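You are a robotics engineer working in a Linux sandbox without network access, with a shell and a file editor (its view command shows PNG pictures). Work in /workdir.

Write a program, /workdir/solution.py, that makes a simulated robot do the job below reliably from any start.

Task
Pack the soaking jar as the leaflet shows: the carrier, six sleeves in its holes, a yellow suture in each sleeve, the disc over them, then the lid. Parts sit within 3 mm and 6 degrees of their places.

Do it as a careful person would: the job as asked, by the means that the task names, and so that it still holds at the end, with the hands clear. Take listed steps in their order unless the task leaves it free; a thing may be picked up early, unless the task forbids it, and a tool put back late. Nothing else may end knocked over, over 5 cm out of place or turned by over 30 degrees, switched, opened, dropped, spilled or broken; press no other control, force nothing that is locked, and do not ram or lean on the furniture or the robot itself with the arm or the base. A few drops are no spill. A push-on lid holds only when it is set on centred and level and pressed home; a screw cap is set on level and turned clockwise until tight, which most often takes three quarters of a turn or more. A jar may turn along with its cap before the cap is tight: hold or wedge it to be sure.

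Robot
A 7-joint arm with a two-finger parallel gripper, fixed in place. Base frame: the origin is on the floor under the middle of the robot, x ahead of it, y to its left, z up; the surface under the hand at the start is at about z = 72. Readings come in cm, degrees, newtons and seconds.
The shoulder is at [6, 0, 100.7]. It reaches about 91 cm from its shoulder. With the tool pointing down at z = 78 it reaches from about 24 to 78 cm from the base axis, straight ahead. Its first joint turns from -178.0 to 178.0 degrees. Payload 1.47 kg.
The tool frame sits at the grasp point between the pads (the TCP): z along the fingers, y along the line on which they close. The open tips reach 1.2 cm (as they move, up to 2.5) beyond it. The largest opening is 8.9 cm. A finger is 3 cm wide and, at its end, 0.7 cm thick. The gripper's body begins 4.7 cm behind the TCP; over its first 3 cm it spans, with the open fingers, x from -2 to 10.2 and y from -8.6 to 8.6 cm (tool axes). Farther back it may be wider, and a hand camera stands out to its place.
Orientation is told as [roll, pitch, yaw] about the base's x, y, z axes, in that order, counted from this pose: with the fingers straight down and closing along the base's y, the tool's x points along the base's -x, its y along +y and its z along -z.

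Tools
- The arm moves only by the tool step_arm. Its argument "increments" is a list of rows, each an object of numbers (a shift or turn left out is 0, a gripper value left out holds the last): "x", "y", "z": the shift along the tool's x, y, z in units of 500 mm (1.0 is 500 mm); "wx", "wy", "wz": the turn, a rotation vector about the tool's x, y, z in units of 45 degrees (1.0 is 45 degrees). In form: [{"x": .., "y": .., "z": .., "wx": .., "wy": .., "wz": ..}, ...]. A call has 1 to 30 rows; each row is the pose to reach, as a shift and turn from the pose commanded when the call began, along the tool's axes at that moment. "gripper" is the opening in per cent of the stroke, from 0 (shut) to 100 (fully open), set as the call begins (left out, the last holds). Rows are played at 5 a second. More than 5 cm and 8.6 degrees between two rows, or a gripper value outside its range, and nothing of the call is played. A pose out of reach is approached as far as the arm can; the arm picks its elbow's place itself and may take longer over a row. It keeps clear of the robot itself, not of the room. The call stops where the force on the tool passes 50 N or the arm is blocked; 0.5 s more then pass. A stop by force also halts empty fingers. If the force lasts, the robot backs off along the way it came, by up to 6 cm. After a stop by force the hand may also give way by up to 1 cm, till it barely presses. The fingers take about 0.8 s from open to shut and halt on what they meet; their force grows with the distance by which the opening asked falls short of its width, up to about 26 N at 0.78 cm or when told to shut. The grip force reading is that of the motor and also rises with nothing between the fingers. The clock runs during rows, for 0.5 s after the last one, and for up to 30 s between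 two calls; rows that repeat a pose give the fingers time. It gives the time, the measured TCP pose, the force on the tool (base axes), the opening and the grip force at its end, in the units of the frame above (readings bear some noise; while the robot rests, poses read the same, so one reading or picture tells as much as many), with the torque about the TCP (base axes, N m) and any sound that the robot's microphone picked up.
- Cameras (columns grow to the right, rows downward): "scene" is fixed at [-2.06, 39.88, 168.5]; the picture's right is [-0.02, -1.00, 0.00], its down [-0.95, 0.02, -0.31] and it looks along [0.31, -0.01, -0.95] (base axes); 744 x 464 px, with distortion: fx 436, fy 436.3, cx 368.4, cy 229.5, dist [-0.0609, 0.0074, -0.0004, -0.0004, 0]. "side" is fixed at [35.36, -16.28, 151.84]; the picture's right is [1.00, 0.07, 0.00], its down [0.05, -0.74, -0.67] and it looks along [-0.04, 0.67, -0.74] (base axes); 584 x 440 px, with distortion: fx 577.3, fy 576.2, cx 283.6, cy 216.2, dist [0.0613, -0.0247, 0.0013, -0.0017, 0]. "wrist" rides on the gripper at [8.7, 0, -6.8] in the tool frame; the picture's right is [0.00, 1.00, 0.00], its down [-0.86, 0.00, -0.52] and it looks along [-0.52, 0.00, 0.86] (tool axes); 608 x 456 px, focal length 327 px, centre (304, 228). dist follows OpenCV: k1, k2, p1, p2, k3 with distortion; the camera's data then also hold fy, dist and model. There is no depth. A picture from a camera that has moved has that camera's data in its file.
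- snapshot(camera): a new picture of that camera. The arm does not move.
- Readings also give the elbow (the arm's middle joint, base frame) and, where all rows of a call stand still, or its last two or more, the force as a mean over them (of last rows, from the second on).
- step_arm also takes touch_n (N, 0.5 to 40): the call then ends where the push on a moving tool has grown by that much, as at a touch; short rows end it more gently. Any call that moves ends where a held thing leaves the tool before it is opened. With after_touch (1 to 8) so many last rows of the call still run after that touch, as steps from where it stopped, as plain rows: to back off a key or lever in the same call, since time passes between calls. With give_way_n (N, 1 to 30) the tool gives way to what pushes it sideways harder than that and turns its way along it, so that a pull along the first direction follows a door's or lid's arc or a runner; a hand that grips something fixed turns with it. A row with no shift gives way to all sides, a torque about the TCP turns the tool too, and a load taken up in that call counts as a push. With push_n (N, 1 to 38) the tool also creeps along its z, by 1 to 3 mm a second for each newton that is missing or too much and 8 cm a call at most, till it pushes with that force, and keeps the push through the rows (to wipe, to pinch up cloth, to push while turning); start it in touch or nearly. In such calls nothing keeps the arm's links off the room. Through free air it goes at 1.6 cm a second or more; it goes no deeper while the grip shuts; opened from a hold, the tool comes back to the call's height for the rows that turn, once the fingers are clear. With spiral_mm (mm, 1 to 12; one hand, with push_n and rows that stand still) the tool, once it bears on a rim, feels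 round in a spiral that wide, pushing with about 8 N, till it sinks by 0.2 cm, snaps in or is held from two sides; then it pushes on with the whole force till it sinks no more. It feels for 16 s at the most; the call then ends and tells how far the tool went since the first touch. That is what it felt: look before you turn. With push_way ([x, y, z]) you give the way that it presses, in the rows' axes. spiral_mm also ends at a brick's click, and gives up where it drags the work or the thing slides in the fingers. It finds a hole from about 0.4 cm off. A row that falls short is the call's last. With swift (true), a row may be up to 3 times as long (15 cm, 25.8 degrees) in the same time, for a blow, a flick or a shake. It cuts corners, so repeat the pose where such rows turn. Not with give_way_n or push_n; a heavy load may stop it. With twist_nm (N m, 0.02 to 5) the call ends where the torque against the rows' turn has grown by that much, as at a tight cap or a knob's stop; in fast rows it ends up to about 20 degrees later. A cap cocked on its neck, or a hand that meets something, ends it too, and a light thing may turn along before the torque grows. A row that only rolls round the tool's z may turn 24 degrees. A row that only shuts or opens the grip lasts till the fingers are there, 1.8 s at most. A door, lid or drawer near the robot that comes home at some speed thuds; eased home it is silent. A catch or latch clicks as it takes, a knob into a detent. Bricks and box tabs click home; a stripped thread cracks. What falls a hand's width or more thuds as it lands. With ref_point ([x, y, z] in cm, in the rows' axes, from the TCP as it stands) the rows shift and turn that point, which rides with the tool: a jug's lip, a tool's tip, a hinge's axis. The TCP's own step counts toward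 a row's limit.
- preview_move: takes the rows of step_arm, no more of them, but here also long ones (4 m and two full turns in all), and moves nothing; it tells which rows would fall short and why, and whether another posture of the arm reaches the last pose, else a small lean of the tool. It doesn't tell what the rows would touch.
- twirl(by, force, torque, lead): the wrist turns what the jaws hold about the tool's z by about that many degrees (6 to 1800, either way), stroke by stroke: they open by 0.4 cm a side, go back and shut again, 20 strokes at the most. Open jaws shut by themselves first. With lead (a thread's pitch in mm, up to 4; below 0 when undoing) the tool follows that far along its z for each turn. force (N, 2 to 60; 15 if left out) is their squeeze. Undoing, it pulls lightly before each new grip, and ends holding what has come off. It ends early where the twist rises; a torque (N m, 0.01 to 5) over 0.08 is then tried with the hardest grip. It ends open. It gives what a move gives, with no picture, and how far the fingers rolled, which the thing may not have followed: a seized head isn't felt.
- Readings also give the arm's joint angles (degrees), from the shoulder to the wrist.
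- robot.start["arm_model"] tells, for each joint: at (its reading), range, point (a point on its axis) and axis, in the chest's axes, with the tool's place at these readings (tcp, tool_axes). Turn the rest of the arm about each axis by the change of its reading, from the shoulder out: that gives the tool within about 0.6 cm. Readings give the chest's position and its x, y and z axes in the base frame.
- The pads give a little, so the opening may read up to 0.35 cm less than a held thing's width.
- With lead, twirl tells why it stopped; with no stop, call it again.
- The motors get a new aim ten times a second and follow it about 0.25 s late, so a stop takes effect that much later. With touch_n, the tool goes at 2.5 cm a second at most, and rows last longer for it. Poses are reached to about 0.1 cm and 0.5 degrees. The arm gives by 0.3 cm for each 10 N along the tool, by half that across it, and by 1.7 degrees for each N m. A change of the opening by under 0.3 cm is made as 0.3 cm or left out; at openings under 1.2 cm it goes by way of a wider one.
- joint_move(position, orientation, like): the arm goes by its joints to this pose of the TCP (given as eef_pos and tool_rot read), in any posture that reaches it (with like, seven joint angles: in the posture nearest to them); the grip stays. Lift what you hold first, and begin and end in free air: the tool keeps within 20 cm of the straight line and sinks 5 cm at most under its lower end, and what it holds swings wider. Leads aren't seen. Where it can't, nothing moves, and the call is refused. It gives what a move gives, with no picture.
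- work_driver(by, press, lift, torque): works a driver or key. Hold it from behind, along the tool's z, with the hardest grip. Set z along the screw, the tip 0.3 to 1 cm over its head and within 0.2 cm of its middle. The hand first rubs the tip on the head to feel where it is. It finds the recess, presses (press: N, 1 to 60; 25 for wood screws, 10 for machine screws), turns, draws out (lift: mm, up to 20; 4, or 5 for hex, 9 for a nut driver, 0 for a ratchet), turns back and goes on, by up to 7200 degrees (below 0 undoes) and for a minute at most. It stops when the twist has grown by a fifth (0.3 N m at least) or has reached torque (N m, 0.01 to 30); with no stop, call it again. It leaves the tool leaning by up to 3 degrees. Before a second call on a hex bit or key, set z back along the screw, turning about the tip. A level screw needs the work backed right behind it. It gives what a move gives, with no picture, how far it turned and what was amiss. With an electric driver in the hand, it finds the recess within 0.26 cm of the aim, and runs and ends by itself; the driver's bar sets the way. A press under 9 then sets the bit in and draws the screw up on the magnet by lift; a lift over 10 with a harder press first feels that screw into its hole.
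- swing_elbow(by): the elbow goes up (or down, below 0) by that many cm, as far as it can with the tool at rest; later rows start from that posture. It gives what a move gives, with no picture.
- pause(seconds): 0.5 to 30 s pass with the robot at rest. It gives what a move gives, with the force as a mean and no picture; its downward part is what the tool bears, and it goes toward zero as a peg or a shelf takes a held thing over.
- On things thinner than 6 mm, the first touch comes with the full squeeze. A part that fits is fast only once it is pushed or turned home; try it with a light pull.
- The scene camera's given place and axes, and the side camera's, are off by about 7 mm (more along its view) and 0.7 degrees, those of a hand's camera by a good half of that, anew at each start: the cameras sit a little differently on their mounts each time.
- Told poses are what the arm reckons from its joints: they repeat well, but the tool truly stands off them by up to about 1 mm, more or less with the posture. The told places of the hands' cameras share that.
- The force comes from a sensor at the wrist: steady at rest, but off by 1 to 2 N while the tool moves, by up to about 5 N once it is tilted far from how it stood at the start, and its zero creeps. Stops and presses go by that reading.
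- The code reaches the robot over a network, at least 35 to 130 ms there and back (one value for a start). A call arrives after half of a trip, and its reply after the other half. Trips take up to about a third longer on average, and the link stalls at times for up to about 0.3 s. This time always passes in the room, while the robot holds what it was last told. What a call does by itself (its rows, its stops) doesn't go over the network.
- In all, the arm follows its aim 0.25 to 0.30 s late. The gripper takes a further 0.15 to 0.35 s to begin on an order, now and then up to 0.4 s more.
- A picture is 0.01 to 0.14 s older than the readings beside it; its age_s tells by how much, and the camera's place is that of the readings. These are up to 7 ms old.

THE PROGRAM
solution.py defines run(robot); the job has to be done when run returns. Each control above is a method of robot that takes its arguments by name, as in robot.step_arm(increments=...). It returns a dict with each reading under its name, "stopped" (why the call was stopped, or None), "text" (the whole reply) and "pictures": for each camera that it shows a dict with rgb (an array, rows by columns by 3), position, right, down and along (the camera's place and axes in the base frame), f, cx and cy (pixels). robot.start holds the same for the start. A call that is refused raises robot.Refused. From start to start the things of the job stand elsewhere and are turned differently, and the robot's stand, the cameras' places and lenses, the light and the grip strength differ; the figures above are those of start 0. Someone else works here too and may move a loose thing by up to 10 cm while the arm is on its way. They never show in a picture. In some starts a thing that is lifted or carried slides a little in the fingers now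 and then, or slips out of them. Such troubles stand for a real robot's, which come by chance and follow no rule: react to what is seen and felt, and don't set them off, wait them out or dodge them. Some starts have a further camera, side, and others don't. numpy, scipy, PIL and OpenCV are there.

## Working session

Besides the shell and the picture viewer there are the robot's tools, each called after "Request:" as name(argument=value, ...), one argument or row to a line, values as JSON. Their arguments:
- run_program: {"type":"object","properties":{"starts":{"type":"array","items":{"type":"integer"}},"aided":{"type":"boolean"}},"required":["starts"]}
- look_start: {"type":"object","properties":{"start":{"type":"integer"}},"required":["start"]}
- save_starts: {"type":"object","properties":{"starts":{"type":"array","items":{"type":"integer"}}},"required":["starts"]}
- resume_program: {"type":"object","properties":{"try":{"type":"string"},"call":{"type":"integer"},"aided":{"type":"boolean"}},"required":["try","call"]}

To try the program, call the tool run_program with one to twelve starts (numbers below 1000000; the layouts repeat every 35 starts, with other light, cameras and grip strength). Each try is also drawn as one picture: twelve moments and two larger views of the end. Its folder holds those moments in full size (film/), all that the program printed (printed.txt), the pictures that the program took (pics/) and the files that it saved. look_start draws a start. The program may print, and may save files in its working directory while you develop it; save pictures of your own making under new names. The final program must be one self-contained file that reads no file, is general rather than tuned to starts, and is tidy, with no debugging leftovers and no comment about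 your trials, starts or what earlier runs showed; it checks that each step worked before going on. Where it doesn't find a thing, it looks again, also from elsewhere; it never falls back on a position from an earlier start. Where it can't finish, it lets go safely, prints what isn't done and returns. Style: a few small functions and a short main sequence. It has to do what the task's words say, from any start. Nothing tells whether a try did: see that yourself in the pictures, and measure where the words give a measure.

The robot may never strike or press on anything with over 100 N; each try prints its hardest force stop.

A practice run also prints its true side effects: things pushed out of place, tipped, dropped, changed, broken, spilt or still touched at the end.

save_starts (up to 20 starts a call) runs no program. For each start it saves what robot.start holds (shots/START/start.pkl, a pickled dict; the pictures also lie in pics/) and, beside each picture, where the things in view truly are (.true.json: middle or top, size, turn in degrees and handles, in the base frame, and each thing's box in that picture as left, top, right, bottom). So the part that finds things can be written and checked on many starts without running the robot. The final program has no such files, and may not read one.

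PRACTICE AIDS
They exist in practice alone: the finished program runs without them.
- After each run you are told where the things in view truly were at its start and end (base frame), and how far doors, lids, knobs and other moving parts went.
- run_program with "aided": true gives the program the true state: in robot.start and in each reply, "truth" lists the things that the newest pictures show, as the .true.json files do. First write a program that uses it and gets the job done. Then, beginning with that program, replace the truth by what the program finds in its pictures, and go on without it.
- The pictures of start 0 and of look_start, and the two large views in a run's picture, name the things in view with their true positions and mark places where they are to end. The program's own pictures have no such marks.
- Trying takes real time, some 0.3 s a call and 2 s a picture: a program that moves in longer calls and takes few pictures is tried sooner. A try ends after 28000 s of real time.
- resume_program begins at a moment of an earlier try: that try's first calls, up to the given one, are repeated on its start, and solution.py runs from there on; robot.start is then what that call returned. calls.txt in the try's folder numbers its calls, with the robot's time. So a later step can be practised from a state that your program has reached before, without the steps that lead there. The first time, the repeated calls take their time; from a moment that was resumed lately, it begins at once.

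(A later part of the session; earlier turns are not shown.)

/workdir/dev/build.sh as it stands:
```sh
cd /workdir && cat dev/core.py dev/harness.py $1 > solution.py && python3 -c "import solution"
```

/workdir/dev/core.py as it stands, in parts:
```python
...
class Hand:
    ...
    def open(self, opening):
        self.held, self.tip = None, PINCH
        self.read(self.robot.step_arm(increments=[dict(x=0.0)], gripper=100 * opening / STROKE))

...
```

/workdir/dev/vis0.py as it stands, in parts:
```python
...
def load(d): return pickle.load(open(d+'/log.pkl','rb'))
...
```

Request:
run_program(
  starts=[3,12,19,27],
  aided=true,
)

```text
start 3: the program ran to its end; ended at 456 s after 212 calls; force stops 0; side effects: sj hank on the floor; picture: runs/027_start3/film.png
truly, at the start (base frame, cm): suture carrier middle [21.7, 43.5, 77.5], turned -46.0 degrees; needle sleeve middle [-3.1, 58.7, 75.5], turned -38.0 degrees; needle sleeve middle [-0.8, 56.8, 75.5], turned -38.0 degrees; needle sleeve middle [1.6, 54.9, 75.5], turned -38.0 degrees; needle sleeve middle [3.9, 53.1, 75.5], turned -38.0 degrees; needle sleeve middle [6.3, 51.2, 75.5], turned -38.0 degrees; needle sleeve middle [8.6, 49.3, 75.5], turned -38.0 degrees; suture hank middle [25.1, 31.0, 75.7], turned -45.0 degrees; suture hank middle [27.3, 28.9, 75.7], turned -45.0 degrees; suture hank middle [29.4, 26.8, 75.7], turned -45.0 degrees; suture hank middle [31.5, 24.7, 75.7], turned -45.0 degrees; suture hank middle [33.6, 22.5, 75.7], turned -45.0 degrees; suture hank middle [35.8, 20.4, 75.7], turned -45.0 degrees; hold-down disc middle [11.9, 64.5, 72.8], turned -1.0 degrees; glass soaking jar middle [30.3, 57.8, 76.0], turned 76.0 degrees; domed lid middle [42.6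, 47.1, 75.5], turned 153.0 degrees
truly, at the end (base frame, cm): suture carrier middle [18.4, 38.5, 77.5], turned -59.0 degrees; needle sleeve middle [-3.1, 58.7, 75.5], turned -38.0 degrees; needle sleeve middle [-0.8, 56.8, 75.5], turned -38.0 degrees; needle sleeve middle [1.6, 54.9, 75.5], turned -38.0 degrees; needle sleeve middle [3.9, 53.1, 75.5], turned -38.0 degrees; needle sleeve middle [6.3, 51.2, 75.5], turned -38.0 degrees; needle sleeve middle [8.6, 49.3, 75.5], turned -38.0 degrees; suture hank middle [26.9, 56.7, 72.8], turned 12.0 degrees; suture hank middle [30.5, 56.5, 73.0], turned 102.0 degrees; suture hank middle [31.7, 58.2, 73.0], turned 112.0 degrees; suture hank middle [30.2, 58.1, 72.8], turned -150.0 degrees; suture hank middle [28.4, 20.5, 0.2], turned -73.0 degrees; suture hank middle [31.2, 60.1, 73.0], turned 110.0 degrees; hold-down disc middle [11.9, 64.5, 72.8], turned -1.0 degrees; glass soaking jar middle [30.3, 57.8, 76.0], turned 76.0 degrees; domed lid middle [42.6, 47.1, 75.5], turned 153.0 degrees
before [([31.5, 24.9, 75.0], 89)]
OK
before [([28.4, 20.5, 0.2], 89)]
cannot find or grip the suture
real 433 s, 40 pictures

start 12: the program ran to its end; ended at 872 s after 413 calls; force stops 0; side effects: none; picture: runs/027_start12/film.png
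truly, at the start (base frame, cm): suture carrier middle [20.8, 40.1, 77.5], turned -40.0 degrees; needle sleeve middle [3.4, 56.5, 75.5], turned -39.0 degrees; needle sleeve middle [5.7, 54.6, 75.5], turned -39.0 degrees; needle sleeve middle [8.0, 52.7, 75.5], turned -39.0 degrees; needle sleeve middle [10.4, 50.9, 75.5], turned -39.0 degrees; needle sleeve middle [12.7, 49.0, 75.5], turned -39.0 degrees; needle sleeve middle [15.0, 47.1, 75.5], turned -39.0 degrees; suture hank middle [29.8, 29.7, 75.7], turned -27.0 degrees; suture hank middle [32.5, 28.4, 75.7], turned -27.0 degrees; suture hank middle [35.1, 27.0, 75.7], turned -27.0 degrees; suture hank middle [37.8, 25.7, 75.7], turned -27.0 degrees; suture hank middle [40.5, 24.3, 75.7], turned -27.0 degrees; hold-down disc middle [24.8, 55.4, 72.8], turned 68.0 degrees; glass soaking jar middle [41.7, 48.6, 76.0], turned -163.0 degrees; domed lid middle [54.0, 30.3, 75.5], turned -100.0 degrees; suture packet middle [57.1, 9.0, 72.8], turned 46.0 degrees
truly, at the end (base frame, cm): suture carrier middle [20.8, 40.1, 77.5], turned -40.0 degrees; needle sleeve middle [3.4, 56.5, 75.5], turned -39.0 degrees; needle sleeve middle [5.7, 54.6, 75.5], turned -39.0 degrees; needle sleeve middle [8.0, 52.7, 75.5], turned -39.0 degrees; needle sleeve middle [10.4, 50.9, 75.5], turned -39.0 degrees; needle sleeve middle [12.7, 49.0, 75.5], turned -39.0 degrees; needle sleeve middle [15.0, 47.1, 75.5], turned -39.0 degrees; suture hank middle [39.3, 29.8, 72.2], turned -134.0 degrees; suture hank middle [40.7, 48.7, 73.1], turned 127.0 degrees; suture hank middle [42.5, 46.9, 73.1], turned 155.0 degrees; suture hank middle [43.7, 49.8, 72.8], turned 176.0 degrees; suture hank middle [41.3, 48.2, 72.8], turned -139.0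 degrees; suture hank middle [43.5, 48.5, 73.5], turned -142.0 degrees; hold-down disc middle [24.8, 55.4, 72.8], turned 68.0 degrees; glass soaking jar middle [41.7, 48.6, 76.0], turned -163.0 degrees; domed lid middle [54.0, 30.3, 75.5], turned -100.0 degrees
truly, parts that move: white mailer left inner wall turns from 90 (shut) to 0 (open) degrees: 0 at the start, 0 to 0 on the way, 0 at the end; white mailer left wall top turns from 90 (shut) to 0 (open) degrees: 0 at the start, 0 to 0 on the way, 0 at the end; white mailer left outer wall turns from 90 (shut) to 0 (open) degrees: -0 at the start, -0 to -0 on the way, -0 at the end; white mailer left back ear turns from 90 (shut) to 0 (open) degrees: 0 at the start, 0 to 0 on the way, 0 at the end
before [([30.8, 32.8, 72.2], 89)]
OK
before [([37.8, 26.3, 75.0], 89)]
OK
before [([40.7, 25.7, 75.0], 89)]
OK
before [([37.6, 24.8, 75.0], 89)]
OK
before [([39.6, 29.7, 72.2], 89)]
OK
real 837 s, 53 pictures

start 19: the program ran to its end; ended at 377 s after 194 calls; force stops 0; side effects: none; picture: runs/027_start19/film.png
truly, at the start (base frame, cm): suture carrier middle [29.0, 38.6, 77.5], turned -154.0 degrees; needle sleeve middle [5.8, 57.8, 75.5], turned -29.0 degrees; needle sleeve middle [8.4, 56.3, 75.5], turned -29.0 degrees; needle sleeve middle [11.1, 54.9, 75.5], turned -29.0 degrees; needle sleeve middle [13.7, 53.4, 75.5], turned -29.0 degrees; needle sleeve middle [16.3, 52.0, 75.5], turned -29.0 degrees; needle sleeve middle [18.9, 50.5, 75.5], turned -29.0 degrees; suture hank middle [39.1, 26.2, 75.7], turned -22.0 degrees; suture hank middle [41.9, 25.1, 75.7], turned -22.0 degrees; suture hank middle [44.6, 24.0, 75.7], turned -22.0 degrees; suture hank middle [47.4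, 22.9, 75.7], turned -22.0 degrees; suture hank middle [50.2, 21.8, 75.7], turned -22.0 degrees; suture hank middle [53.0, 20.7, 75.7], turned -22.0 degrees; hold-down disc middle [22.2, 61.4, 72.8], turned -95.0 degrees; glass soaking jar middle [38.5, 54.5, 76.0], turned -98.0 degrees; domed lid middle [49.9, 39.2, 75.5], turned 34.0 degrees
truly, at the end (base frame, cm): suture carrier middle [29.0, 38.6, 77.5], turned -154.0 degrees; needle sleeve middle [5.8, 57.8, 75.5], turned -29.0 degrees; needle sleeve middle [8.4, 56.3, 75.5], turned -29.0 degrees; needle sleeve middle [11.1, 54.9, 75.5], turned -29.0 degrees; needle sleeve middle [13.7, 53.4, 75.5], turned -29.0 degrees; needle sleeve middle [16.3, 52.0, 75.5], turned -29.0 degrees; needle sleeve middle [18.9, 50.5, 75.5], turned -29.0 degrees; suture hank middle [37.9, 54.9, 72.8], turned 31.0 degrees; suture hank middle [35.6, 27.8, 73.8], turned 58.0 degrees; suture hank middle [37.2, 53.7, 73.0], turned -52.0 degrees; suture hank middle [38.0, 54.6, 73.5], turned 177.0 degrees; suture hank middle [36.7, 55.2, 73.2], turned -118.0 degrees; suture hank middle [41.2, 52.4, 72.8], turned 151.0 degrees; hold-down disc middle [22.2, 61.4, 72.8], turned -95.0 degrees; glass soaking jar middle [38.5, 54.5, 76.0], turned -98.0 degrees; domed lid middle [49.9, 39.2, 75.5], turned 34.0 degrees
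before [([40.4, 26.9, 75.0], 89)]
OK
before [([35.6, 27.8, 73.8], 123)]
cannot find or grip the suture
real 369 s, 40 pictures

start 27: the program ran to its end; ended at 393 s after 218 calls; force stops 0; side effects: sj hank on the floor; picture: runs/027_start27/film.png
truly, at the start (base frame, cm): suture carrier middle [30.5, 46.0, 77.5], turned -114.0 degrees; needle sleeve middle [10.7, 73.8, 75.5], turned -30.0 degrees; needle sleeve middle [13.3, 72.3, 75.5], turned -30.0 degrees; needle sleeve middle [15.9, 70.8, 75.5], turned -30.0 degrees; needle sleeve middle [18.5, 69.2, 75.5], turned -30.0 degrees; needle sleeve middle [21.1, 67.7, 75.5], turned -30.0 degrees; needle sleeve middle [23.7, 66.2, 75.5], turned -30.0 degrees; suture hank middle [38.8, 38.4, 75.7], turned -28.0 degrees; suture hank middle [41.4, 37.0, 75.7], turned -28.0 degrees; suture hank middle [44.1, 35.6, 75.7], turned -28.0 degrees; suture hank middle [46.7, 34.2, 75.7], turned -28.0 degrees; suture hank middle [49.4, 32.8, 75.7], turned -28.0 degrees; suture hank middle [52.0, 31.4, 75.7], turned -28.0 degrees; hold-down disc middle [36.0, 74.9, 72.8], turned 170.0 degrees; glass soaking jar middle [42.9, 57.5, 76.0], turned -74.0 degrees; domed lid middle [63.0, 50.2, 75.5], turned 64.0 degrees
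truly, at the end (base frame, cm): suture carrier middle [30.5, 46.0, 77.5], turned -114.0 degrees; needle sleeve middle [10.7, 73.8, 75.5], turned -30.0 degrees; needle sleeve middle [13.3, 72.3, 75.5], turned -30.0 degrees; needle sleeve middle [15.9, 70.8, 75.5], turned -30.0 degrees; needle sleeve middle [18.5, 69.2, 75.5], turned -30.0 degrees; needle sleeve middle [21.1, 67.7, 75.5], turned -30.0 degrees; needle sleeve middle [23.7, 66.2, 75.5], turned -30.0 degrees; suture hank middle [44.4, 55.4, 72.8], turned 112.0 degrees; suture hank middle [42.4, 57.6, 73.0], turned -8.0 degrees; suture hank middle [42.0, 58.5, 72.8], turned 126.0 degrees; suture hank middle [40.3, 59.7, 72.8], turned -36.0 degrees; suture hank middle [40.4, 55.0, 72.8], turned -131.0 degrees; suture hank middle [75.5, 28.0, 0.2], turned -96.0 degrees; hold-down disc middle [36.0, 74.9, 72.8], turned 170.0 degrees; glass soaking jar middle [42.9, 57.5, 76.0], turned -74.0 degrees; domed lid middle [63.0, 50.2, 75.5], turned 64.0 degrees
before [([53.2, 35.5, 73.8], 122)]
 339.0 #30 c179 EVENT slip suture [41.29 36.86 75.35]
before [([75.5, 28.0, 0.2], 89)]
cannot find or grip the suture
real 410 s, 46 pictures
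```

```bash
cd /workdir; ls runs/027_start12; cat dev/summ.py | head -40; sh dev/build.sh; df -h /workdir | tail -1; du -sh runs
```

```text
calls.txt
film
film.png
joints.txt
log.pkl
out.txt
pics
printed.txt
solution.py
import pickle, json, glob, numpy as np
for s in range(35):
    try: d=pickle.load(open(f'shots/{s}/start.pkl','rb'))
    except Exception as e: print(s,e); continue
    th={}
    for f in glob.glob(f'shots/{s}/pics/*.true.json'):
        for t in json.load(open(f))['things']:
            th[(t['name'],tuple(t['centre']))]=t
    print(s,d['eef_pos'],d['tool_rot'],d['joint angles'],list(d['pictures']), 'chest',d['chest position'])
    by={}
    for (n,c),t in th.items(): by.setdefault(n,[]).append(t)
    for n,l in by.items():
        print('    ',n,len(l),l[0]['centre'],l[-1]['centre'] if len(l)>1 else '',l[0]['size'],l[0]['yaw'],l[0]['foot_top_z'], 'r=%.0f'%np.hypot(*l[0]['centre'][:2]))
/dev/vda        252G  8.5G   73G  11% /
7.0G	runs
```

Request:
run_program(
  starts=[44,45,46,47,48,49,50,51,52,53,54,55],
  aided=true,
)

```text
start 44: the program ran to its end; ended at 637 s after 331 calls; force stops 0; side effects: none; picture: runs/028_start44/film.png
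truly, at the start (base frame, cm): suture carrier middle [30.8, 42.1, 77.5], turned -131.0 degrees; needle sleeve middle [11.7, 58.7, 75.5], turned -27.0 degrees; needle sleeve middle [14.4, 57.4, 75.5], turned -27.0 degrees; needle sleeve middle [17.1, 56.0, 75.5], turned -27.0 degrees; needle sleeve middle [19.7, 54.7, 75.5], turned -27.0 degrees; needle sleeve middle [22.4, 53.3, 75.5], turned -27.0 degrees; needle sleeve middle [25.1, 52.0, 75.5], turned -27.0 degrees; suture hank middle [40.4, 32.6, 75.7], turned -34.0 degrees; suture hank middle [42.9, 30.9, 75.7], turned -34.0 degrees; suture hank middle [45.4, 29.2, 75.7], turned -34.0 degrees; suture hank middle [47.9, 27.5, 75.7], turned -34.0 degrees; suture hank middle [50.3, 25.8, 75.7], turned -34.0 degrees; hold-down disc middle [47.9, 59.3, 72.8], turned 85.0 degrees; glass soaking jar middle [21.1, 73.3, 76.0], turned -136.0 degrees; domed lid middle [54.1, 45.8, 75.5], turned -116.0 degrees; sleeve block middle [18.4, 55.4, 73.4], turned -27.0 degrees
truly, at the end (base frame, cm): suture carrier middle [21.0, 73.3, 78.1], turned 163.0 degrees; needle sleeve middle [18.2, 74.2, 76.0], turned 28.0 degrees; needle sleeve middle [20.3, 76.1, 76.0], turned 7.0 degrees; needle sleeve middle [23.1, 75.3, 76.0], turned -39.0 degrees; needle sleeve middle [18.9, 71.4, 76.0], turned -84.0 degrees; needle sleeve middle [23.8, 72.5, 76.0], turned -7.0 degrees; needle sleeve middle [21.7, 70.5, 76.0], turned 4.0 degrees; suture hank middle [21.7, 70.5, 76.4], turned -47.0 degrees; suture hank middle [18.3, 74.2, 76.5], turned -22.0 degrees; suture hank middle [23.8, 72.4, 76.4], turned -2.0 degrees; hold-down disc middle [21.0, 73.4, 80.8], turned 109.0 degrees; glass soaking jar middle [21.1, 73.3, 76.0],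 turned -136.0 degrees; domed lid middle [21.0, 73.3, 82.7], turned -81.0 degrees; sleeve block middle [18.3, 55.3, 73.4], turned -27.0 degrees
real 805 s, 61 pictures

start 45: the program ran to its end; ended at 647 s after 337 calls; force stops 0; side effects: none; picture: runs/028_start45/film.png
truly, at the start (base frame, cm): suture carrier middle [30.3, 56.6, 77.5], turned -100.0 degrees; needle sleeve middle [0.8, 67.0, 75.5], turned -39.0 degrees; needle sleeve middle [3.1, 65.1, 75.5], turned -39.0 degrees; needle sleeve middle [5.4, 63.1, 75.5], turned -39.0 degrees; needle sleeve middle [7.7, 61.2, 75.5], turned -39.0 degrees; needle sleeve middle [10.0, 59.3, 75.5], turned -39.0 degrees; needle sleeve middle [12.4, 57.4, 75.5], turned -39.0 degrees; suture hank middle [31.2, 39.8, 75.7], turned -50.0 degrees; suture hank middle [33.1, 37.5, 75.7], turned -50.0 degrees; suture hank middle [35.0, 35.2, 75.7], turned -50.0 degrees; suture hank middle [36.9, 32.9, 75.7], turned -50.0 degrees; suture hank middle [38.9, 30.6, 75.7], turned -50.0 degrees; suture hank middle [40.8, 28.3, 75.7], turned -50.0 degrees; hold-down disc middle [8.9, 80.0, 72.8], turned 170.0 degrees; glass soaking jar middle [20.2, 66.6, 76.0], turned -50.0 degrees; domed lid middle [48.0, 45.3, 75.5], turned -118.0 degrees
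truly, at the end (base frame, cm): suture carrier middle [20.1, 66.6, 78.1], turned -105.0 degrees; needle sleeve middle [19.4, 63.8, 76.0], turned -82.0 degrees; needle sleeve middle [17.3, 65.8, 76.0], turned 102.0 degrees; needle sleeve middle [18.1, 68.6, 76.0], turned 53.0 degrees; needle sleeve middle [20.9, 69.4, 76.0], turned -37.0 degrees; needle sleeve middle [23.0, 67.3, 76.0], turned -130.0 degrees; needle sleeve middle [22.2, 64.5, 76.0], turned -173.0 degrees; suture hank middle [18.1, 68.5, 76.4], turned -82.0 degrees; suture hank middle [22.9, 67.4, 76.4], turned 5.0 degrees; suture hank middle [20.9, 69.4, 76.4], turned -94.0 degrees; suture hank middle [22.2, 64.5, 76.5], turned 143.0 degrees; suture hank middle [17.4, 65.8, 76.4], turned -33.0 degrees; suture hank middle [19.4, 63.8, 76.5], turned -101.0 degrees; hold-down disc middle [20.1, 66.6, 80.8], turned 180.0 degrees; glass soaking jar middle [20.2, 66.6, 76.0], turned -50.0 degrees; domed lid middle [20.1, 66.7, 82.7], turned -113.0 degrees
real 826 s, 61 pictures

start 46: the program ran to its end; ended at 655 s after 334 calls; force stops 0; side effects: none; picture: runs/028_start46/film.png
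truly, at the start (base frame, cm): suture carrier middle [34.3, 42.3, 77.5], turned 148.0 degrees; needle sleeve middle [13.6, 58.8, 75.5], turned -45.0 degrees; needle sleeve middle [15.7, 56.7, 75.5], turned -45.0 degrees; needle sleeve middle [17.8, 54.6, 75.5], turned -45.0 degrees; needle sleeve middle [19.9, 52.4, 75.5], turned -45.0 degrees; needle sleeve middle [22.0, 50.3, 75.5], turned -45.0 degrees; needle sleeve middle [24.1, 48.2, 75.5], turned -45.0 degrees; suture hank middle [41.6, 31.3, 75.7], turned -39.0 degrees; suture hank middle [43.9, 29.4, 75.7], turned -39.0 degrees; suture hank middle [46.3, 27.5, 75.7], turned -39.0 degrees; suture hank middle [48.6, 25.6, 75.7], turned -39.0 degrees; suture hank middle [50.9, 23.7, 75.7], turned -39.0 degrees; suture hank middle [53.3, 21.9, 75.7], turned -39.0 degrees; hold-down disc middle [24.2, 66.0, 72.8], turned 154.0 degrees; glass soaking jar middle [40.3, 57.9, 76.0], turned 90.0 degrees; domed lid middle [55.5, 40.8, 75.5], turned -102.0 degrees
truly, at the end (base frame, cm): suture carrier middle [40.3, 58.0, 78.1], turned 82.0 degrees; needle sleeve middle [39.9, 55.1, 76.0], turned -76.0 degrees; needle sleeve middle [43.0, 59.1, 76.0], turned -31.0 degrees; needle sleeve middle [37.6, 57.0, 76.0], turned 13.0 degrees; needle sleeve middle [42.6, 56.2, 76.0], turned -76.0 degrees; needle sleeve middle [40.7, 60.9, 76.0], turned -22.0 degrees; needle sleeve middle [38.0, 59.8, 76.0], turned -31.0 degrees; suture hank middle [37.6, 57.0, 76.4], turned 12.0 degrees; hold-down disc middle [40.2, 58.0, 80.8], turned 129.0 degrees; glass soaking jar middle [40.3, 57.9, 76.0], turned 90.0 degrees; domed lid middle [40.3, 58.0, 82.7], turned -97.0 degrees; sleeve block middle [18.9, 53.5, 73.4], turned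 -45.0 degrees; leaflet middle [62.0, 74.1, 85.3], turned -60.0 degrees; hank block middle [47.4, 26.9, 73.4], turned -38.0 degrees
truly, parts that move: white mailer left inner wall turns from 90 (shut) to 0 (open) degrees: 0 at the start, 0 to 0 on the way, 0 at the end; white mailer left wall top turns from 90 (shut) to 0 (open) degrees: 0 at the start, 0 to 0 on the way, 0 at the end
real 831 s, 60 pictures

start 47: the program ran to its end; ended at 748 s after 371 calls; force stops 0; side effects: none; picture: runs/028_start47/film.png
truly, at the start (base frame, cm): suture carrier middle [20.8, 40.1, 77.5], turned -40.0 degrees; needle sleeve middle [5.7, 54.6, 75.5], turned -39.0 degrees; needle sleeve middle [8.0, 52.7, 75.5], turned -39.0 degrees; needle sleeve middle [10.4, 50.9, 75.5], turned -39.0 degrees; needle sleeve middle [12.7, 49.0, 75.5], turned -39.0 degrees; needle sleeve middle [15.0, 47.1, 75.5], turned -39.0 degrees; suture hank middle [27.1, 31.1, 75.7], turned -27.0 degrees; suture hank middle [29.8, 29.7, 75.7], turned -27.0 degrees; suture hank middle [32.5, 28.4, 75.7], turned -27.0 degrees; suture hank middle [35.1, 27.0, 75.7], turned -27.0 degrees; suture hank middle [37.8, 25.7, 75.7], turned -27.0 degrees; suture hank middle [40.5, 24.3, 75.7], turned -27.0 degrees; hold-down disc middle [24.8, 55.4, 72.8], turned 68.0 degrees; glass soaking jar middle [41.7, 48.6, 76.0], turned -163.0 degrees; domed lid middle [54.0, 30.3, 75.5], turned -100.0 degrees; sleeve block middle [9.2, 51.8, 73.4], turned -39.0 degrees
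truly, at the end (base frame, cm): suture carrier middle [41.7, 48.6, 78.1], turned -172.0 degrees; needle sleeve middle [40.6, 45.9, 76.0], turned 121.0 degrees; needle sleeve middle [43.5, 46.4, 76.0], turned -104.0 degrees; needle sleeve middle [39.9, 50.9, 76.0], turned 59.0 degrees; needle sleeve middle [42.7, 51.3, 76.0], turned -58.0 degrees; needle sleeve middle [44.5, 49.1, 76.0], turned 166.0 degrees; suture hank middle [40.6, 45.9, 76.5], turned 50.0 degrees; suture hank middle [38.9, 48.2, 76.4], turned -120.0 degrees; suture hank middle [39.8, 50.9, 76.4], turned -79.0 degrees; suture hank middle [43.5, 46.4, 76.4], turned 32.0 degrees; suture hank middle [42.8, 51.4, 76.4], turned -147.0 degrees; suture hank middle [44.5, 49.1, 76.4], turned -153.0 degrees; hold-down disc middle [41.6, 48.7, 80.8], turned 18.0 degrees; glass soaking jar middle [41.7, 48.6, 76.0], turned -163.0 degrees; domed lid middle [41.7, 48.6, 82.7], turned -114.0 degrees; hank block middle [33.8, 27.7, 73.4], turned -27.0 degrees
real 943 s, 62 pictures

start 48: the program ran to its end; ended at 638 s after 334 calls; force stops 0; side effects: none; picture: runs/028_start48/film.png
truly, at the start (base frame, cm): suture carrier middle [20.4, 52.5, 77.5], turned -176.0 degrees; needle sleeve middle [0.9, 70.8, 75.5], turned -48.0 degrees; needle sleeve middle [2.9, 68.6, 75.5], turned -48.0 degrees; needle sleeve middle [4.9, 66.4, 75.5], turned -48.0 degrees; needle sleeve middle [6.9, 64.2, 75.5], turned -48.0 degrees; needle sleeve middle [9.0, 62.0, 75.5], turned -48.0 degrees; needle sleeve middle [11.0, 59.8, 75.5], turned -48.0 degrees; suture hank middle [29.7, 45.9, 75.7], turned -35.0 degrees; suture hank middle [32.2, 44.2, 75.7], turned -35.0 degrees; suture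 hank middle [34.7, 42.5, 75.7], turned -35.0 degrees; suture hank middle [37.1, 40.7, 75.7], turned -35.0 degrees; suture hank middle [39.6, 39.0, 75.7], turned -35.0 degrees; suture hank middle [42.0, 37.3, 75.7], turned -35.0 degrees; hold-down disc middle [17.2, 73.1, 72.8], turned 54.0 degrees; glass soaking jar middle [28.4, 65.7, 76.0], turned 133.0 degrees; domed lid middle [51.1, 48.4, 75.5], turned 179.0 degrees
truly, at the end (base frame, cm): suture carrier middle [28.5, 65.6, 78.1], turned 146.0 degrees; needle sleeve middle [26.1, 67.2, 76.0], turned -14.0 degrees; needle sleeve middle [28.7, 68.5, 76.0], turned -15.0 degrees; needle sleeve middle [28.3, 62.7, 76.0], turned -56.0 degrees; needle sleeve middle [25.9, 64.3, 76.0], turned -146.0 degrees; needle sleeve middle [30.9, 64.0, 76.0], turned -72.0 degrees; needle sleeve middle [31.1, 66.9, 76.0], turned -19.0 degrees; suture hank middle [30.9, 64.0, 76.5], turned -148.0 degrees; suture hank middle [28.7, 68.5, 76.4], turned -9.0 degrees; suture hank middle [25.9, 64.3, 76.5], turned 49.0 degrees; suture hank middle [28.3, 62.7, 76.4], turned -29.0 degrees; suture hank middle [31.1, 66.9, 76.4], turned -54.0 degrees; suture hank middle [26.1, 67.2, 76.4], turned 11.0 degrees; hold-down disc middle [28.5, 65.6, 80.8], turned 43.0 degrees; glass soaking jar middle [28.4, 65.7, 76.0], turned 133.0 degrees; domed lid middle [28.6, 65.7, 82.7], turned -157.0 degrees
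real 823 s, 61 pictures

start 49: the program ran to its end; ended at 636 s after 334 calls; force stops 0; side effects: none; picture: runs/028_start49/film.png
truly, at the start (base frame, cm): suture carrier middle [28.5, 54.0, 77.5], turned -32.0 degrees; needle sleeve middle [9.4, 75.5, 75.5], turned -61.0 degrees; needle sleeve middle [10.9, 72.8, 75.5], turned -61.0 degrees; needle sleeve middle [12.3, 70.2, 75.5], turned -61.0 degrees; needle sleeve middle [13.8, 67.6, 75.5], turned -61.0 degrees; needle sleeve middle [15.3, 65.0, 75.5], turned -61.0 degrees; needle sleeve middle [16.7, 62.3, 75.5], turned -61.0 degrees; suture hank middle [35.5, 45.3, 75.7], turned -49.0 degrees; suture hank middle [37.5, 43.0, 75.7], turned -49.0 degrees; suture hank middle [39.5, 40.8, 75.7], turned -49.0 degrees; suture hank middle [41.5, 38.5, 75.7], turned -49.0 degrees; suture hank middle [43.4, 36.3, 75.7], turned -49.0 degrees; suture hank middle [45.4, 34.0, 75.7], turned -49.0 degrees; hold-down disc middle [22.5, 77.1, 72.8], turned -91.0 degrees; glass soaking jar middle [39.3, 62.0, 76.0], turned 137.0 degrees; domed lid middle [51.1, 47.2, 75.5], turned 25.0 degrees
truly, at the end (base frame, cm): suture carrier middle [39.4, 62.0, 78.1], turned -62.0 degrees; needle sleeve middle [42.3, 61.9, 76.0], turned -138.0 degrees; needle sleeve middle [40.8, 59.4, 76.0], turned -89.0 degrees; needle sleeve middle [37.8, 59.6, 76.0], turned -127.0 degrees; needle sleeve middle [36.5, 62.1, 76.0], turned 51.0 degrees; needle sleeve middle [38.0, 64.5, 76.0], turned 51.0 degrees; needle sleeve middle [40.9, 64.4, 76.0], turned 6.0 degrees; suture hank middle [37.9, 59.5, 76.4], turned -104.0 degrees; suture hank middle [37.9, 64.5, 76.4], turned 1.0 degrees; suture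 hank middle [36.5, 62.1, 76.4], turned 6.0 degrees; suture hank middle [40.9, 64.5, 76.4], turned -40.0 degrees; suture hank middle [42.3, 62.0, 76.4], turned -130.0 degrees; suture hank middle [40.7, 59.4, 76.4], turned -149.0 degrees; hold-down disc middle [39.4, 61.9, 80.8], turned -107.0 degrees; glass soaking jar middle [39.3, 61.9, 76.0], turned 137.0 degrees; domed lid middle [39.3, 61.8, 82.7], turned 40.0 degrees
real 844 s, 61 pictures

start 50: the program ran to its end; ended at 706 s after 352 calls; force stops 0; side effects: none; picture: runs/028_start50/film.png
truly, at the start (base frame, cm): suture carrier middle [21.2, 45.2, 77.5], turned -45.0 degrees; needle sleeve middle [13.3, 74.7, 75.5], turned -78.0 degrees; needle sleeve middle [13.9, 71.7, 75.5], turned -78.0 degrees; needle sleeve middle [14.5, 68.8, 75.5], turned -78.0 degrees; needle sleeve middle [15.2, 65.9, 75.5], turned -78.0 degrees; needle sleeve middle [15.8, 62.9, 75.5], turned -78.0 degrees; needle sleeve middle [16.4, 60.0, 75.5], turned -78.0 degrees; suture hank middle [33.0, 35.4, 75.7], turned -48.0 degrees; suture hank middle [35.0, 33.2, 75.7], turned -48.0 degrees; suture hank middle [37.0, 31.0, 75.7], turned -48.0 degrees; suture hank middle [39.0, 28.8, 75.7], turned -48.0 degrees; suture hank middle [41.1, 26.5, 75.7], turned -48.0 degrees; suture hank middle [43.1, 24.3, 75.7], turned -48.0 degrees; hold-down disc middle [32.5, 79.3, 72.8], turned 175.0 degrees; glass soaking jar middle [34.8, 60.3, 76.0], turned -13.0 degrees; domed lid middle [52.8, 38.7, 75.5], turned 88.0 degrees
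truly, at the end (base frame, cm): suture carrier middle [34.7, 60.4, 78.1], turned -143.0 degrees; needle sleeve middle [32.1, 61.6, 76.0], turned -15.0 degrees; needle sleeve middle [34.4, 63.3, 76.0], turned -76.0 degrees; needle sleeve middle [37.4, 59.3, 76.0], turned -166.0 degrees; needle sleeve middle [32.4, 58.7, 76.0], turned -162.0 degrees; needle sleeve middle [35.1, 57.5, 76.0], turned -119.0 degrees; needle sleeve middle [37.1, 62.2, 76.0], turned -76.0 degrees; suture hank middle [37.0, 62.2, 76.4], turned -150.0 degrees; suture hank middle [35.0, 57.5, 76.5], turned 107.0 degrees; suture hank middle [34.4, 63.3, 76.5], turned -95.0 degrees; suture hank middle [37.4, 59.3, 76.5], turned 150.0 degrees; suture hank middle [32.5, 58.7, 76.5], turned -19.0 degrees; suture hank middle [32.1, 61.5, 76.5], turned 164.0 degrees; hold-down disc middle [34.8, 60.4, 80.8], turned -157.0 degrees; glass soaking jar middle [34.8, 60.3, 76.0], turned -13.0 degrees; domed lid middle [35.0, 60.4, 82.7], turned 87.0 degrees
 657.1 #57 c323 EVENT not there lid <0.97 [52.75 38.7  72.  ] 0.5>
real 887 s, 65 pictures

start 51: the program ran to its end; ended at 646 s after 342 calls; force stops 0; side effects: none; picture: runs/028_start51/film.png
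truly, at the start (base frame, cm): suture carrier middle [32.8, 42.7, 77.5], turned -32.0 degrees; needle sleeve middle [15.5, 59.8, 75.5], turned -52.0 degrees; needle sleeve middle [17.4, 57.5, 75.5], turned -52.0 degrees; needle sleeve middle [24.8, 48.1, 75.5], turned -52.0 degrees; suture hank middle [48.0, 31.2, 75.7], turned -24.0 degrees; suture hank middle [50.8, 30.0, 75.7], turned -24.0 degrees; suture hank middle [53.5, 28.8, 75.7], turned -24.0 degrees; suture hank middle [56.2, 27.6, 75.7], turned -24.0 degrees; suture hank middle [59.0, 26.4, 75.7], turned -24.0 degrees; suture hank middle [61.7, 25.2, 75.7], turned -24.0 degrees; hold-down disc middle [33.2, 71.7, 72.8], turned 93.0 degrees; glass soaking jar middle [43.3, 55.5, 76.0], turned 171.0 degrees; domed lid middle [59.3, 42.7, 75.5], turned 41.0 degrees; hank block middle [54.9, 28.1, 73.4], turned -24.0 degrees; suture packet middle [67.7, 12.6, 72.8], turned 46.0 degrees; swab packet middle [76.9, 21.8, 72.8], turned 43.0 degrees
truly, at the end (base frame, cm): suture carrier middle [43.5, 55.5, 78.1], turned -105.0 degrees; needle sleeve middle [46.3, 56.2, 76.0], turned -128.0 degrees; needle sleeve middle [45.5, 53.4, 76.0], turned -175.0 degrees; needle sleeve middle [41.4, 57.6, 76.0], turned 52.0 degrees; hold-down disc middle [43.5, 55.5, 80.8], turned 79.0 degrees; glass soaking jar middle [43.4, 55.5, 76.0], turned 171.0 degrees; domed lid middle [43.5, 55.5, 82.7], turned 58.0 degrees; sleeve block middle [20.4, 54.0, 73.4], turned -52.0 degrees; leaflet middle [51.9, 79.5, 85.3], turned -41.0 degrees; hank block middle [54.9, 28.1, 73.4], turned -24.0 degrees
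truly, parts that move: white mailer left inner wall turns from 90 (shut) to 0 (open) degrees: 0 at the start, 0 to 0 on the way, 0 at the end; white mailer left wall top turns from 90 (shut) to 0 (open) degrees: 0 at the start, 0 to 0 on the way, 0 at the end; white mailer left front ear turns from 90 (shut) to 0 (open) degrees: -0 at the start, -0 to -0 on the way, -0 at the end; white mailer left outer wall turns from 90 (shut) to 0 (open) degrees: -0 at the start, -0 to -0 on the way, -0 at the end; white mailer left back ear turns from 90 (shut) to 0 (open) degrees: 0 at the start, 0 to 0 on the way, 0 at the end; white mailer front wall turns from 90 (shut) to 0 (open) degrees: 0 at the start, 0 to 0 on the way, 0 at the end
 489.2 #47 c251 EVENT not there suture <0.37 [63.09 10.78 72.6 ] 0.2>
real 830 s, 62 pictures

start 52: the program ran to its end; ended at 623 s after 321 calls; force stops 0; side effects: none; picture: runs/028_start52/film.png
truly, at the start (base frame, cm): suture carrier middle [35.8, 48.8, 77.5], turned -39.0 degrees; needle sleeve middle [14.7, 63.7, 75.5], turned -43.0 degrees; needle sleeve middle [16.9, 61.7, 75.5], turned -43.0 degrees; needle sleeve middle [19.1, 59.6, 75.5], turned -43.0 degrees; needle sleeve middle [21.3, 57.6, 75.5], turned -43.0 degrees; needle sleeve middle [23.5, 55.6, 75.5], turned -43.0 degrees; needle sleeve middle [25.7, 53.5, 75.5], turned -43.0 degrees; suture hank middle [46.1, 37.0, 75.7], turned -41.0 degrees; suture hank middle [48.4, 35.0, 75.7], turned -41.0 degrees; suture hank middle [50.7, 33.1, 75.7], turned -41.0 degrees; suture hank middle [52.9, 31.1, 75.7], turned -41.0 degrees; suture hank middle [55.2, 29.1, 75.7], turned -41.0 degrees; suture hank middle [57.4, 27.2, 75.7], turned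 -41.0 degrees; hold-down disc middle [24.2, 72.2, 72.8], turned -99.0 degrees; glass soaking jar middle [45.9, 66.0, 76.0], turned -57.0 degrees; domed lid middle [58.2, 45.8, 75.5], turned -167.0 degrees
truly, at the end (base frame, cm): suture carrier middle [45.7, 66.1, 78.1], turned -74.0 degrees; needle sleeve middle [44.9, 68.9, 76.0], turned -92.0 degrees; needle sleeve middle [47.7, 68.1, 76.0], turned -4.0 degrees; needle sleeve middle [42.9, 66.8, 76.0], turned -148.0 degrees; needle sleeve middle [43.7, 64.0, 76.0], turned -141.0 degrees; needle sleeve middle [46.5, 63.3, 76.0], turned -56.0 degrees; needle sleeve middle [48.5, 65.4, 76.0], turned -51.0 degrees; suture hank middle [44.9, 68.9, 76.4], turned -34.0 degrees; suture hank middle [47.7, 68.1, 76.4], turned -45.0 degrees; suture hank middle [48.5, 65.4, 76.4], turned 85.0 degrees; suture hank middle [43.7, 63.9, 76.4], turned -79.0 degrees; suture hank middle [46.5, 63.4, 76.4], turned -15.0 degrees; suture hank middle [42.8, 66.8, 76.4], turned -111.0 degrees; hold-down disc middle [45.6, 66.1, 80.8], turned -115.0 degrees; glass soaking jar middle [45.9, 66.0, 76.0], turned -57.0 degrees; domed lid middle [46.0, 66.1, 82.7], turned -149.0 degrees
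real 839 s, 60 pictures

start 53: the program ran to its end; ended at 715 s after 336 calls; force stops 0; side effects: none; picture: runs/028_start53/film.png
truly, at the start (base frame, cm): suture carrier middle [19.9, 63.2, 77.5], turned -155.0 degrees; needle sleeve middle [14.6, 51.3, 75.5], turned -54.0 degrees; needle sleeve middle [16.4, 48.9, 75.5], turned -54.0 degrees; needle sleeve middle [18.1, 46.4, 75.5], turned -54.0 degrees; needle sleeve middle [19.9, 44.0, 75.5], turned -54.0 degrees; needle sleeve middle [21.6, 41.5, 75.5], turned -54.0 degrees; needle sleeve middle [23.4, 39.1, 75.5], turned -54.0 degrees; suture hank middle [32.3, 33.7, 75.7], turned -36.0 degrees; suture hank middle [34.8, 32.0, 75.7], turned -36.0 degrees; suture hank middle [37.2, 30.2, 75.7], turned -36.0 degrees; suture hank middle [39.6, 28.5, 75.7], turned -36.0 degrees; suture hank middle [42.1, 26.7, 75.7], turned -36.0 degrees; suture hank middle [44.5, 25.0, 75.7], turned -36.0 degrees; hold-down disc middle [31.3, 70.4, 72.8], turned 152.0 degrees; glass soaking jar middle [35.6, 49.3, 76.0], turned 119.0 degrees; domed lid middle [53.4, 32.8, 75.5], turned -164.0 degrees
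truly, at the end (base frame, cm): suture carrier middle [35.6, 49.2, 78.1], turned -147.0 degrees; needle sleeve middle [33.2, 47.7, 76.0], turned 10.0 degrees; needle sleeve middle [35.8, 46.3, 76.0], turned -125.0 degrees; needle sleeve middle [35.5, 52.1, 76.0], turned 10.0 degrees; needle sleeve middle [38.1, 50.8, 76.0], turned -35.0 degrees; needle sleeve middle [38.2, 47.9, 76.0], turned 106.0 degrees; needle sleeve middle [33.0, 50.6, 76.0], turned -124.0 degrees; suture hank middle [38.2, 47.9, 76.4], turned 149.0 degrees; suture hank middle [33.1, 47.7, 76.4], turned -6.0 degrees; suture hank middle [35.5, 52.2, 76.5], turned 100.0 degrees; suture hank middle [38.0, 50.8, 76.4], turned -144.0 degrees; suture hank middle [35.8, 46.4, 76.4], turned 131.0 degrees; suture hank middle [33.0, 50.7, 76.4], turned 159.0 degrees; hold-down disc middle [35.6, 49.3, 80.8], turned 165.0 degrees; glass soaking jar middle [35.6, 49.3, 76.0], turned 119.0 degrees; domed lid middle [35.6, 49.3, 82.7], turned -175.0 degrees
 582.3 #50 c265 EVENT not there suture <0.37 [57.88 12.72 72.6 ] 0.1>
real 878 s, 62 pictures

start 54: the program ran to its end; ended at 704 s after 345 calls; force stops 0; side effects: none; picture: runs/028_start54/film.png
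truly, at the start (base frame, cm): suture carrier middle [29.0, 38.6, 77.5], turned -154.0 degrees; needle sleeve middle [5.8, 57.8, 75.5], turned -29.0 degrees; needle sleeve middle [8.4, 56.3, 75.5], turned -29.0 degrees; needle sleeve middle [11.1, 54.9, 75.5], turned -29.0 degrees; needle sleeve middle [13.7, 53.4, 75.5], turned -29.0 degrees; needle sleeve middle [16.3, 52.0, 75.5], turned -29.0 degrees; needle sleeve middle [18.9, 50.5, 75.5], turned -29.0 degrees; suture hank middle [39.1, 26.2, 75.7], turned -22.0 degrees; suture hank middle [41.9, 25.1, 75.7], turned -22.0 degrees; suture hank middle [44.6, 24.0, 75.7], turned -22.0 degrees; suture hank middle [47.4, 22.9, 75.7], turned -22.0 degrees; suture hank middle [50.2, 21.8, 75.7], turned -22.0 degrees; suture hank middle [53.0, 20.7, 75.7], turned -22.0 degrees; hold-down disc middle [22.2, 61.4, 72.8], turned -95.0 degrees; glass soaking jar middle [38.5, 54.5, 76.0], turned -98.0 degrees; domed lid middle [49.9, 39.2, 75.5], turned 34.0 degrees
truly, at the end (base frame, cm): suture carrier middle [38.6, 54.5, 78.1], turned 99.0 degrees; needle sleeve middle [35.9, 55.5, 76.0], turned -13.0 degrees; needle sleeve middle [38.2, 57.3, 76.0], turned -92.0 degrees; needle sleeve middle [39.1, 51.6, 76.0], turned 121.0 degrees; needle sleeve middle [36.4, 52.6, 76.0], turned 32.0 degrees; needle sleeve middle [40.9, 56.3, 76.0], turned -149.0 degrees; needle sleeve middle [41.4, 53.4, 76.0], turned -179.0 degrees; suture hank middle [38.2, 57.3, 76.4], turned -103.0 degrees; suture hank middle [36.4, 52.6, 76.4], turned 32.0 degrees; suture hank middle [39.1, 51.6, 76.4], turned -24.0 degrees; suture hank middle [41.4, 53.5, 76.4], turned 19.0 degrees; suture hank middle [40.8, 56.3, 76.4], turned -94.0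 degrees; suture hank middle [36.0, 55.5, 76.5], turned 51.0 degrees; hold-down disc middle [38.7, 54.5, 80.8], turned -140.0 degrees; glass soaking jar middle [38.6, 54.5, 76.0], turned -98.0 degrees; domed lid middle [38.5, 54.5, 82.7], turned 16.0 degrees
 375.0 #35 c179 EVENT not there suture <0.33 [61.48  9.19 72.6 ] -0.2>
real 897 s, 62 pictures

start 55: the program ran to its end; ended at 677 s after 351 calls; force stops 0; side effects: none; picture: runs/028_start55/film.png
truly, at the start (base frame, cm): suture carrier middle [37.7, 47.9, 77.5], turned 110.0 degrees; needle sleeve middle [15.0, 68.0, 75.5], turned -44.0 degrees; needle sleeve middle [17.1, 65.9, 75.5], turned -44.0 degrees; needle sleeve middle [19.3, 63.8, 75.5], turned -44.0 degrees; needle sleeve middle [21.4, 61.7, 75.5], turned -44.0 degrees; needle sleeve middle [23.6, 59.6, 75.5], turned -44.0 degrees; needle sleeve middle [25.7, 57.5, 75.5], turned -44.0 degrees; suture hank middle [52.2, 39.7, 75.7], turned -60.0 degrees; suture hank middle [53.7, 37.1, 75.7], turned -60.0 degrees; suture hank middle [55.2, 34.5, 75.7], turned -60.0 degrees; suture hank middle [56.7, 31.9, 75.7], turned -60.0 degrees; suture hank middle [58.2, 29.3, 75.7], turned -60.0 degrees; suture hank middle [59.7, 26.7, 75.7], turned -60.0 degrees; hold-down disc middle [32.7, 66.6, 72.8], turned 143.0 degrees; glass soaking jar middle [49.4, 62.1, 76.0], turned -78.0 degrees; domed lid middle [67.4, 46.4, 75.5], turned -155.0 degrees
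truly, at the end (base frame, cm): suture carrier middle [49.5, 62.0, 78.1], turned 134.0 degrees; needle sleeve middle [50.3, 64.8, 76.0], turned -87.0 degrees; needle sleeve middle [47.5, 64.2, 76.0], turned -34.0 degrees; needle sleeve middle [52.3, 62.7, 76.0], turned -72.0 degrees; needle sleeve middle [46.7, 61.4, 76.0], turned -140.0 degrees; needle sleeve middle [48.7, 59.3, 76.0], turned -69.0 degrees; needle sleeve middle [51.5, 60.0, 76.0], turned -24.0 degrees; suture hank middle [50.3, 64.8, 76.4], turned -88.0 degrees; suture hank middle [52.3, 62.7, 76.4], turned -94.0 degrees; suture hank middle [47.5, 64.1, 76.4], turned -50.0 degrees; suture hank middle [48.7, 59.3, 76.4], turned -28.0 degrees; suture hank middle [46.7, 61.4, 76.4], turned -94.0 degrees; suture hank middle [51.4, 59.9, 76.5], turned -37.0 degrees; hold-down disc middle [49.5, 62.0, 80.8], turned 130.0 degrees; glass soaking jar middle [49.4, 62.1, 76.0], turned -78.0 degrees; domed lid middle [49.5, 62.2, 82.7], turned -136.0 degrees
real 864 s, 66 pictures
```

```bash
cd /workdir; cat > dev/chk.py <<'E'
import sys,pickle,glob,numpy as np
np.set_printoptions(precision=2,suppress=True,linewidth=200)
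for d in sorted(glob.glob('runs/'+sys.argv[1])):
    L=pickle.load(open(d+'/log.pkl','rb'))
    def last(n):
        for l in L[::-1]:
            t=[t for t in l['truth'] or [] if t['name']==n]
            if t: return t[0]
    j,c,di,li=[last(n) for n in ('glass soaking jar','suture carrier','hold-down disc','domed lid')]
    P=lambda t:np.array(t['centre']); D=lambda a,b:np.linalg.norm((P(a)-P(b))[:2])
    def pins(n):
        seen={}
        for l in L:
            for t in l['truth'] or []:
                if t['name']==n and D(t,c)<3.5 and t['centre'][2]<78.5:
                    a=np.degrees(np.arctan2(*(P(t)-P(c))[1::-1])); seen[round((a-c['yaw'])/60)%6]=(t['centre'][2],t.get('tilt'))
        return len(seen),min(v[0] for v in seen.values()),max(v[0] for v in seen.values()),max(v[1] or 0 for v in seen.values())
    cen=[n for l in L for n in l['notes'] if n[0]=='centre']
    print(d[5:],'c-j %.2f d-j %.2f d-c %.2f l-j %.2f'%(D(c,j),D(di,j),D(di,c),D(li,j)),[(t['centre'][2],t.get('tilt')) for t in (c,di,li)],pins('needle sleeve'),pins('suture hank'),'meas',[round(float(np.linalg.norm(n[2][:2])),2) for n in cen])
E
python3 dev/chk.py '028*'; python3 dev/chk.py '023*'; ls start0/pics
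```

```text
028_start44 c-j 0.10 d-j 0.14 d-c 0.10 l-j 0.10 [(78.1, 0), (80.8, 0), (82.7, 0)] (6, 76.0, 76.0, 1) (6, 76.4, 76.5, 1) meas [0.21, 0.07]
028_start45 c-j 0.10 d-j 0.10 d-c 0.00 l-j 0.14 [(78.1, 0), (80.8, 0), (82.7, 0)] (6, 76.0, 76.0, 1) (6, 76.4, 76.5, 2) meas [0.23, 0.12]
028_start46 c-j 0.10 d-j 0.14 d-c 0.10 l-j 0.10 [(78.1, 0), (80.8, 0), (82.7, 0)] (6, 76.0, 76.0, 1) (6, 76.4, 76.5, 2) meas [0.07]
028_start47 c-j 0.00 d-j 0.14 d-c 0.14 l-j 0.00 [(78.1, 0), (80.8, 0), (82.7, 0)] (6, 76.0, 76.0, 0) (6, 76.4, 76.5, 2) meas [0.27, 0.22, 0.11]
028_start48 c-j 0.14 d-j 0.14 d-c 0.00 l-j 0.20 [(78.1, 0), (80.8, 0), (82.7, 0)] (6, 76.0, 76.0, 1) (6, 76.4, 76.5, 2) meas [0.15, 0.1]
028_start49 c-j 0.14 d-j 0.10 d-c 0.10 l-j 0.10 [(78.1, 0), (80.8, 0), (82.7, 0)] (6, 76.0, 76.0, 0) (6, 76.4, 76.4, 0) meas [0.32, 0.03]
028_start50 c-j 0.14 d-j 0.10 d-c 0.10 l-j 0.22 [(78.1, 0), (80.8, 0), (82.7, 0)] (6, 76.0, 76.0, 1) (6, 76.4, 76.5, 1) meas [0.14]
028_start51 c-j 0.10 d-j 0.10 d-c 0.00 l-j 0.10 [(78.1, 0), (80.8, 0), (82.7, 0)] (6, 76.0, 76.0, 0) (6, 76.4, 76.4, 0) meas [0.32, 0.1]
028_start52 c-j 0.22 d-j 0.32 d-c 0.10 l-j 0.14 [(78.1, 0), (80.8, 0), (82.7, 0)] (6, 76.0, 76.0, 0) (6, 76.4, 76.4, 1) meas [0.02]
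028_start53 c-j 0.10 d-j 0.00 d-c 0.10 l-j 0.00 [(78.1, 0), (80.8, 0), (82.7, 0)] (6, 76.0, 76.0, 1) (6, 76.4, 76.5, 2) meas [0.25, 0.04]
028_start54 c-j 0.00 d-j 0.10 d-c 0.10 l-j 0.10 [(78.1, 0), (80.8, 0), (82.7, 0)] (6, 76.0, 76.0, 0) (6, 76.4, 76.5, 2) meas [0.24, 0.13]
028_start55 c-j 0.14 d-j 0.14 d-c 0.00 l-j 0.14 [(78.1, 0), (80.8, 0), (82.7, 0)] (6, 76.0, 76.0, 1) (6, 76.4, 76.5, 1) meas [0.21, 0.1]
023_start14 c-j 0.00 d-j 0.10 d-c 0.10 l-j 0.00 [(78.1, 0), (80.8, 0), (82.7, 0)] (6, 76.0, 76.0, 0) (6, 76.4, 76.4, 0) meas [0.27, 0.12]
023_start26 c-j 0.10 d-j 0.00 d-c 0.10 l-j 0.10 [(78.1, 0), (80.8, 0), (82.7, 0)] (6, 76.0, 76.0, 0) (6, 76.4, 76.4, 2) meas [0.22, 0.04]
000_scene.json
000_scene.png
000_side.json
000_side.png
000_wrist.json
000_wrist.pngTraceback (most recent call last):
  File "/workdir/dev/chk.py", line 19, in <module>
    print(d[5:],'c-j %.2f d-j %.2f d-c %.2f l-j %.2f'%(D(c,j),D(di,j),D(di,c),D(li,j)),[(t['centre'][2],t.get('tilt')) for t in (c,di,li)],pins('needle sleeve'),pins('suture hank'),'meas',[round(float(np.linalg.norm(n[2][:2])),2) for n in cen])
                                                                                                                                                                 ~~~~^^^^^^^^^^^^^^^
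  File "/workdir/dev/chk.py", line 17, in pins
    return len(seen),min(v[0] for v in seen.values()),max(v[0] for v in seen.values()),max(v[1] or 0 for v in seen.values())
                     ~~~^^^^^^^^^^^^^^^^^^^^^^^^^^^^^
ValueError: min() iterable argument is empty
```

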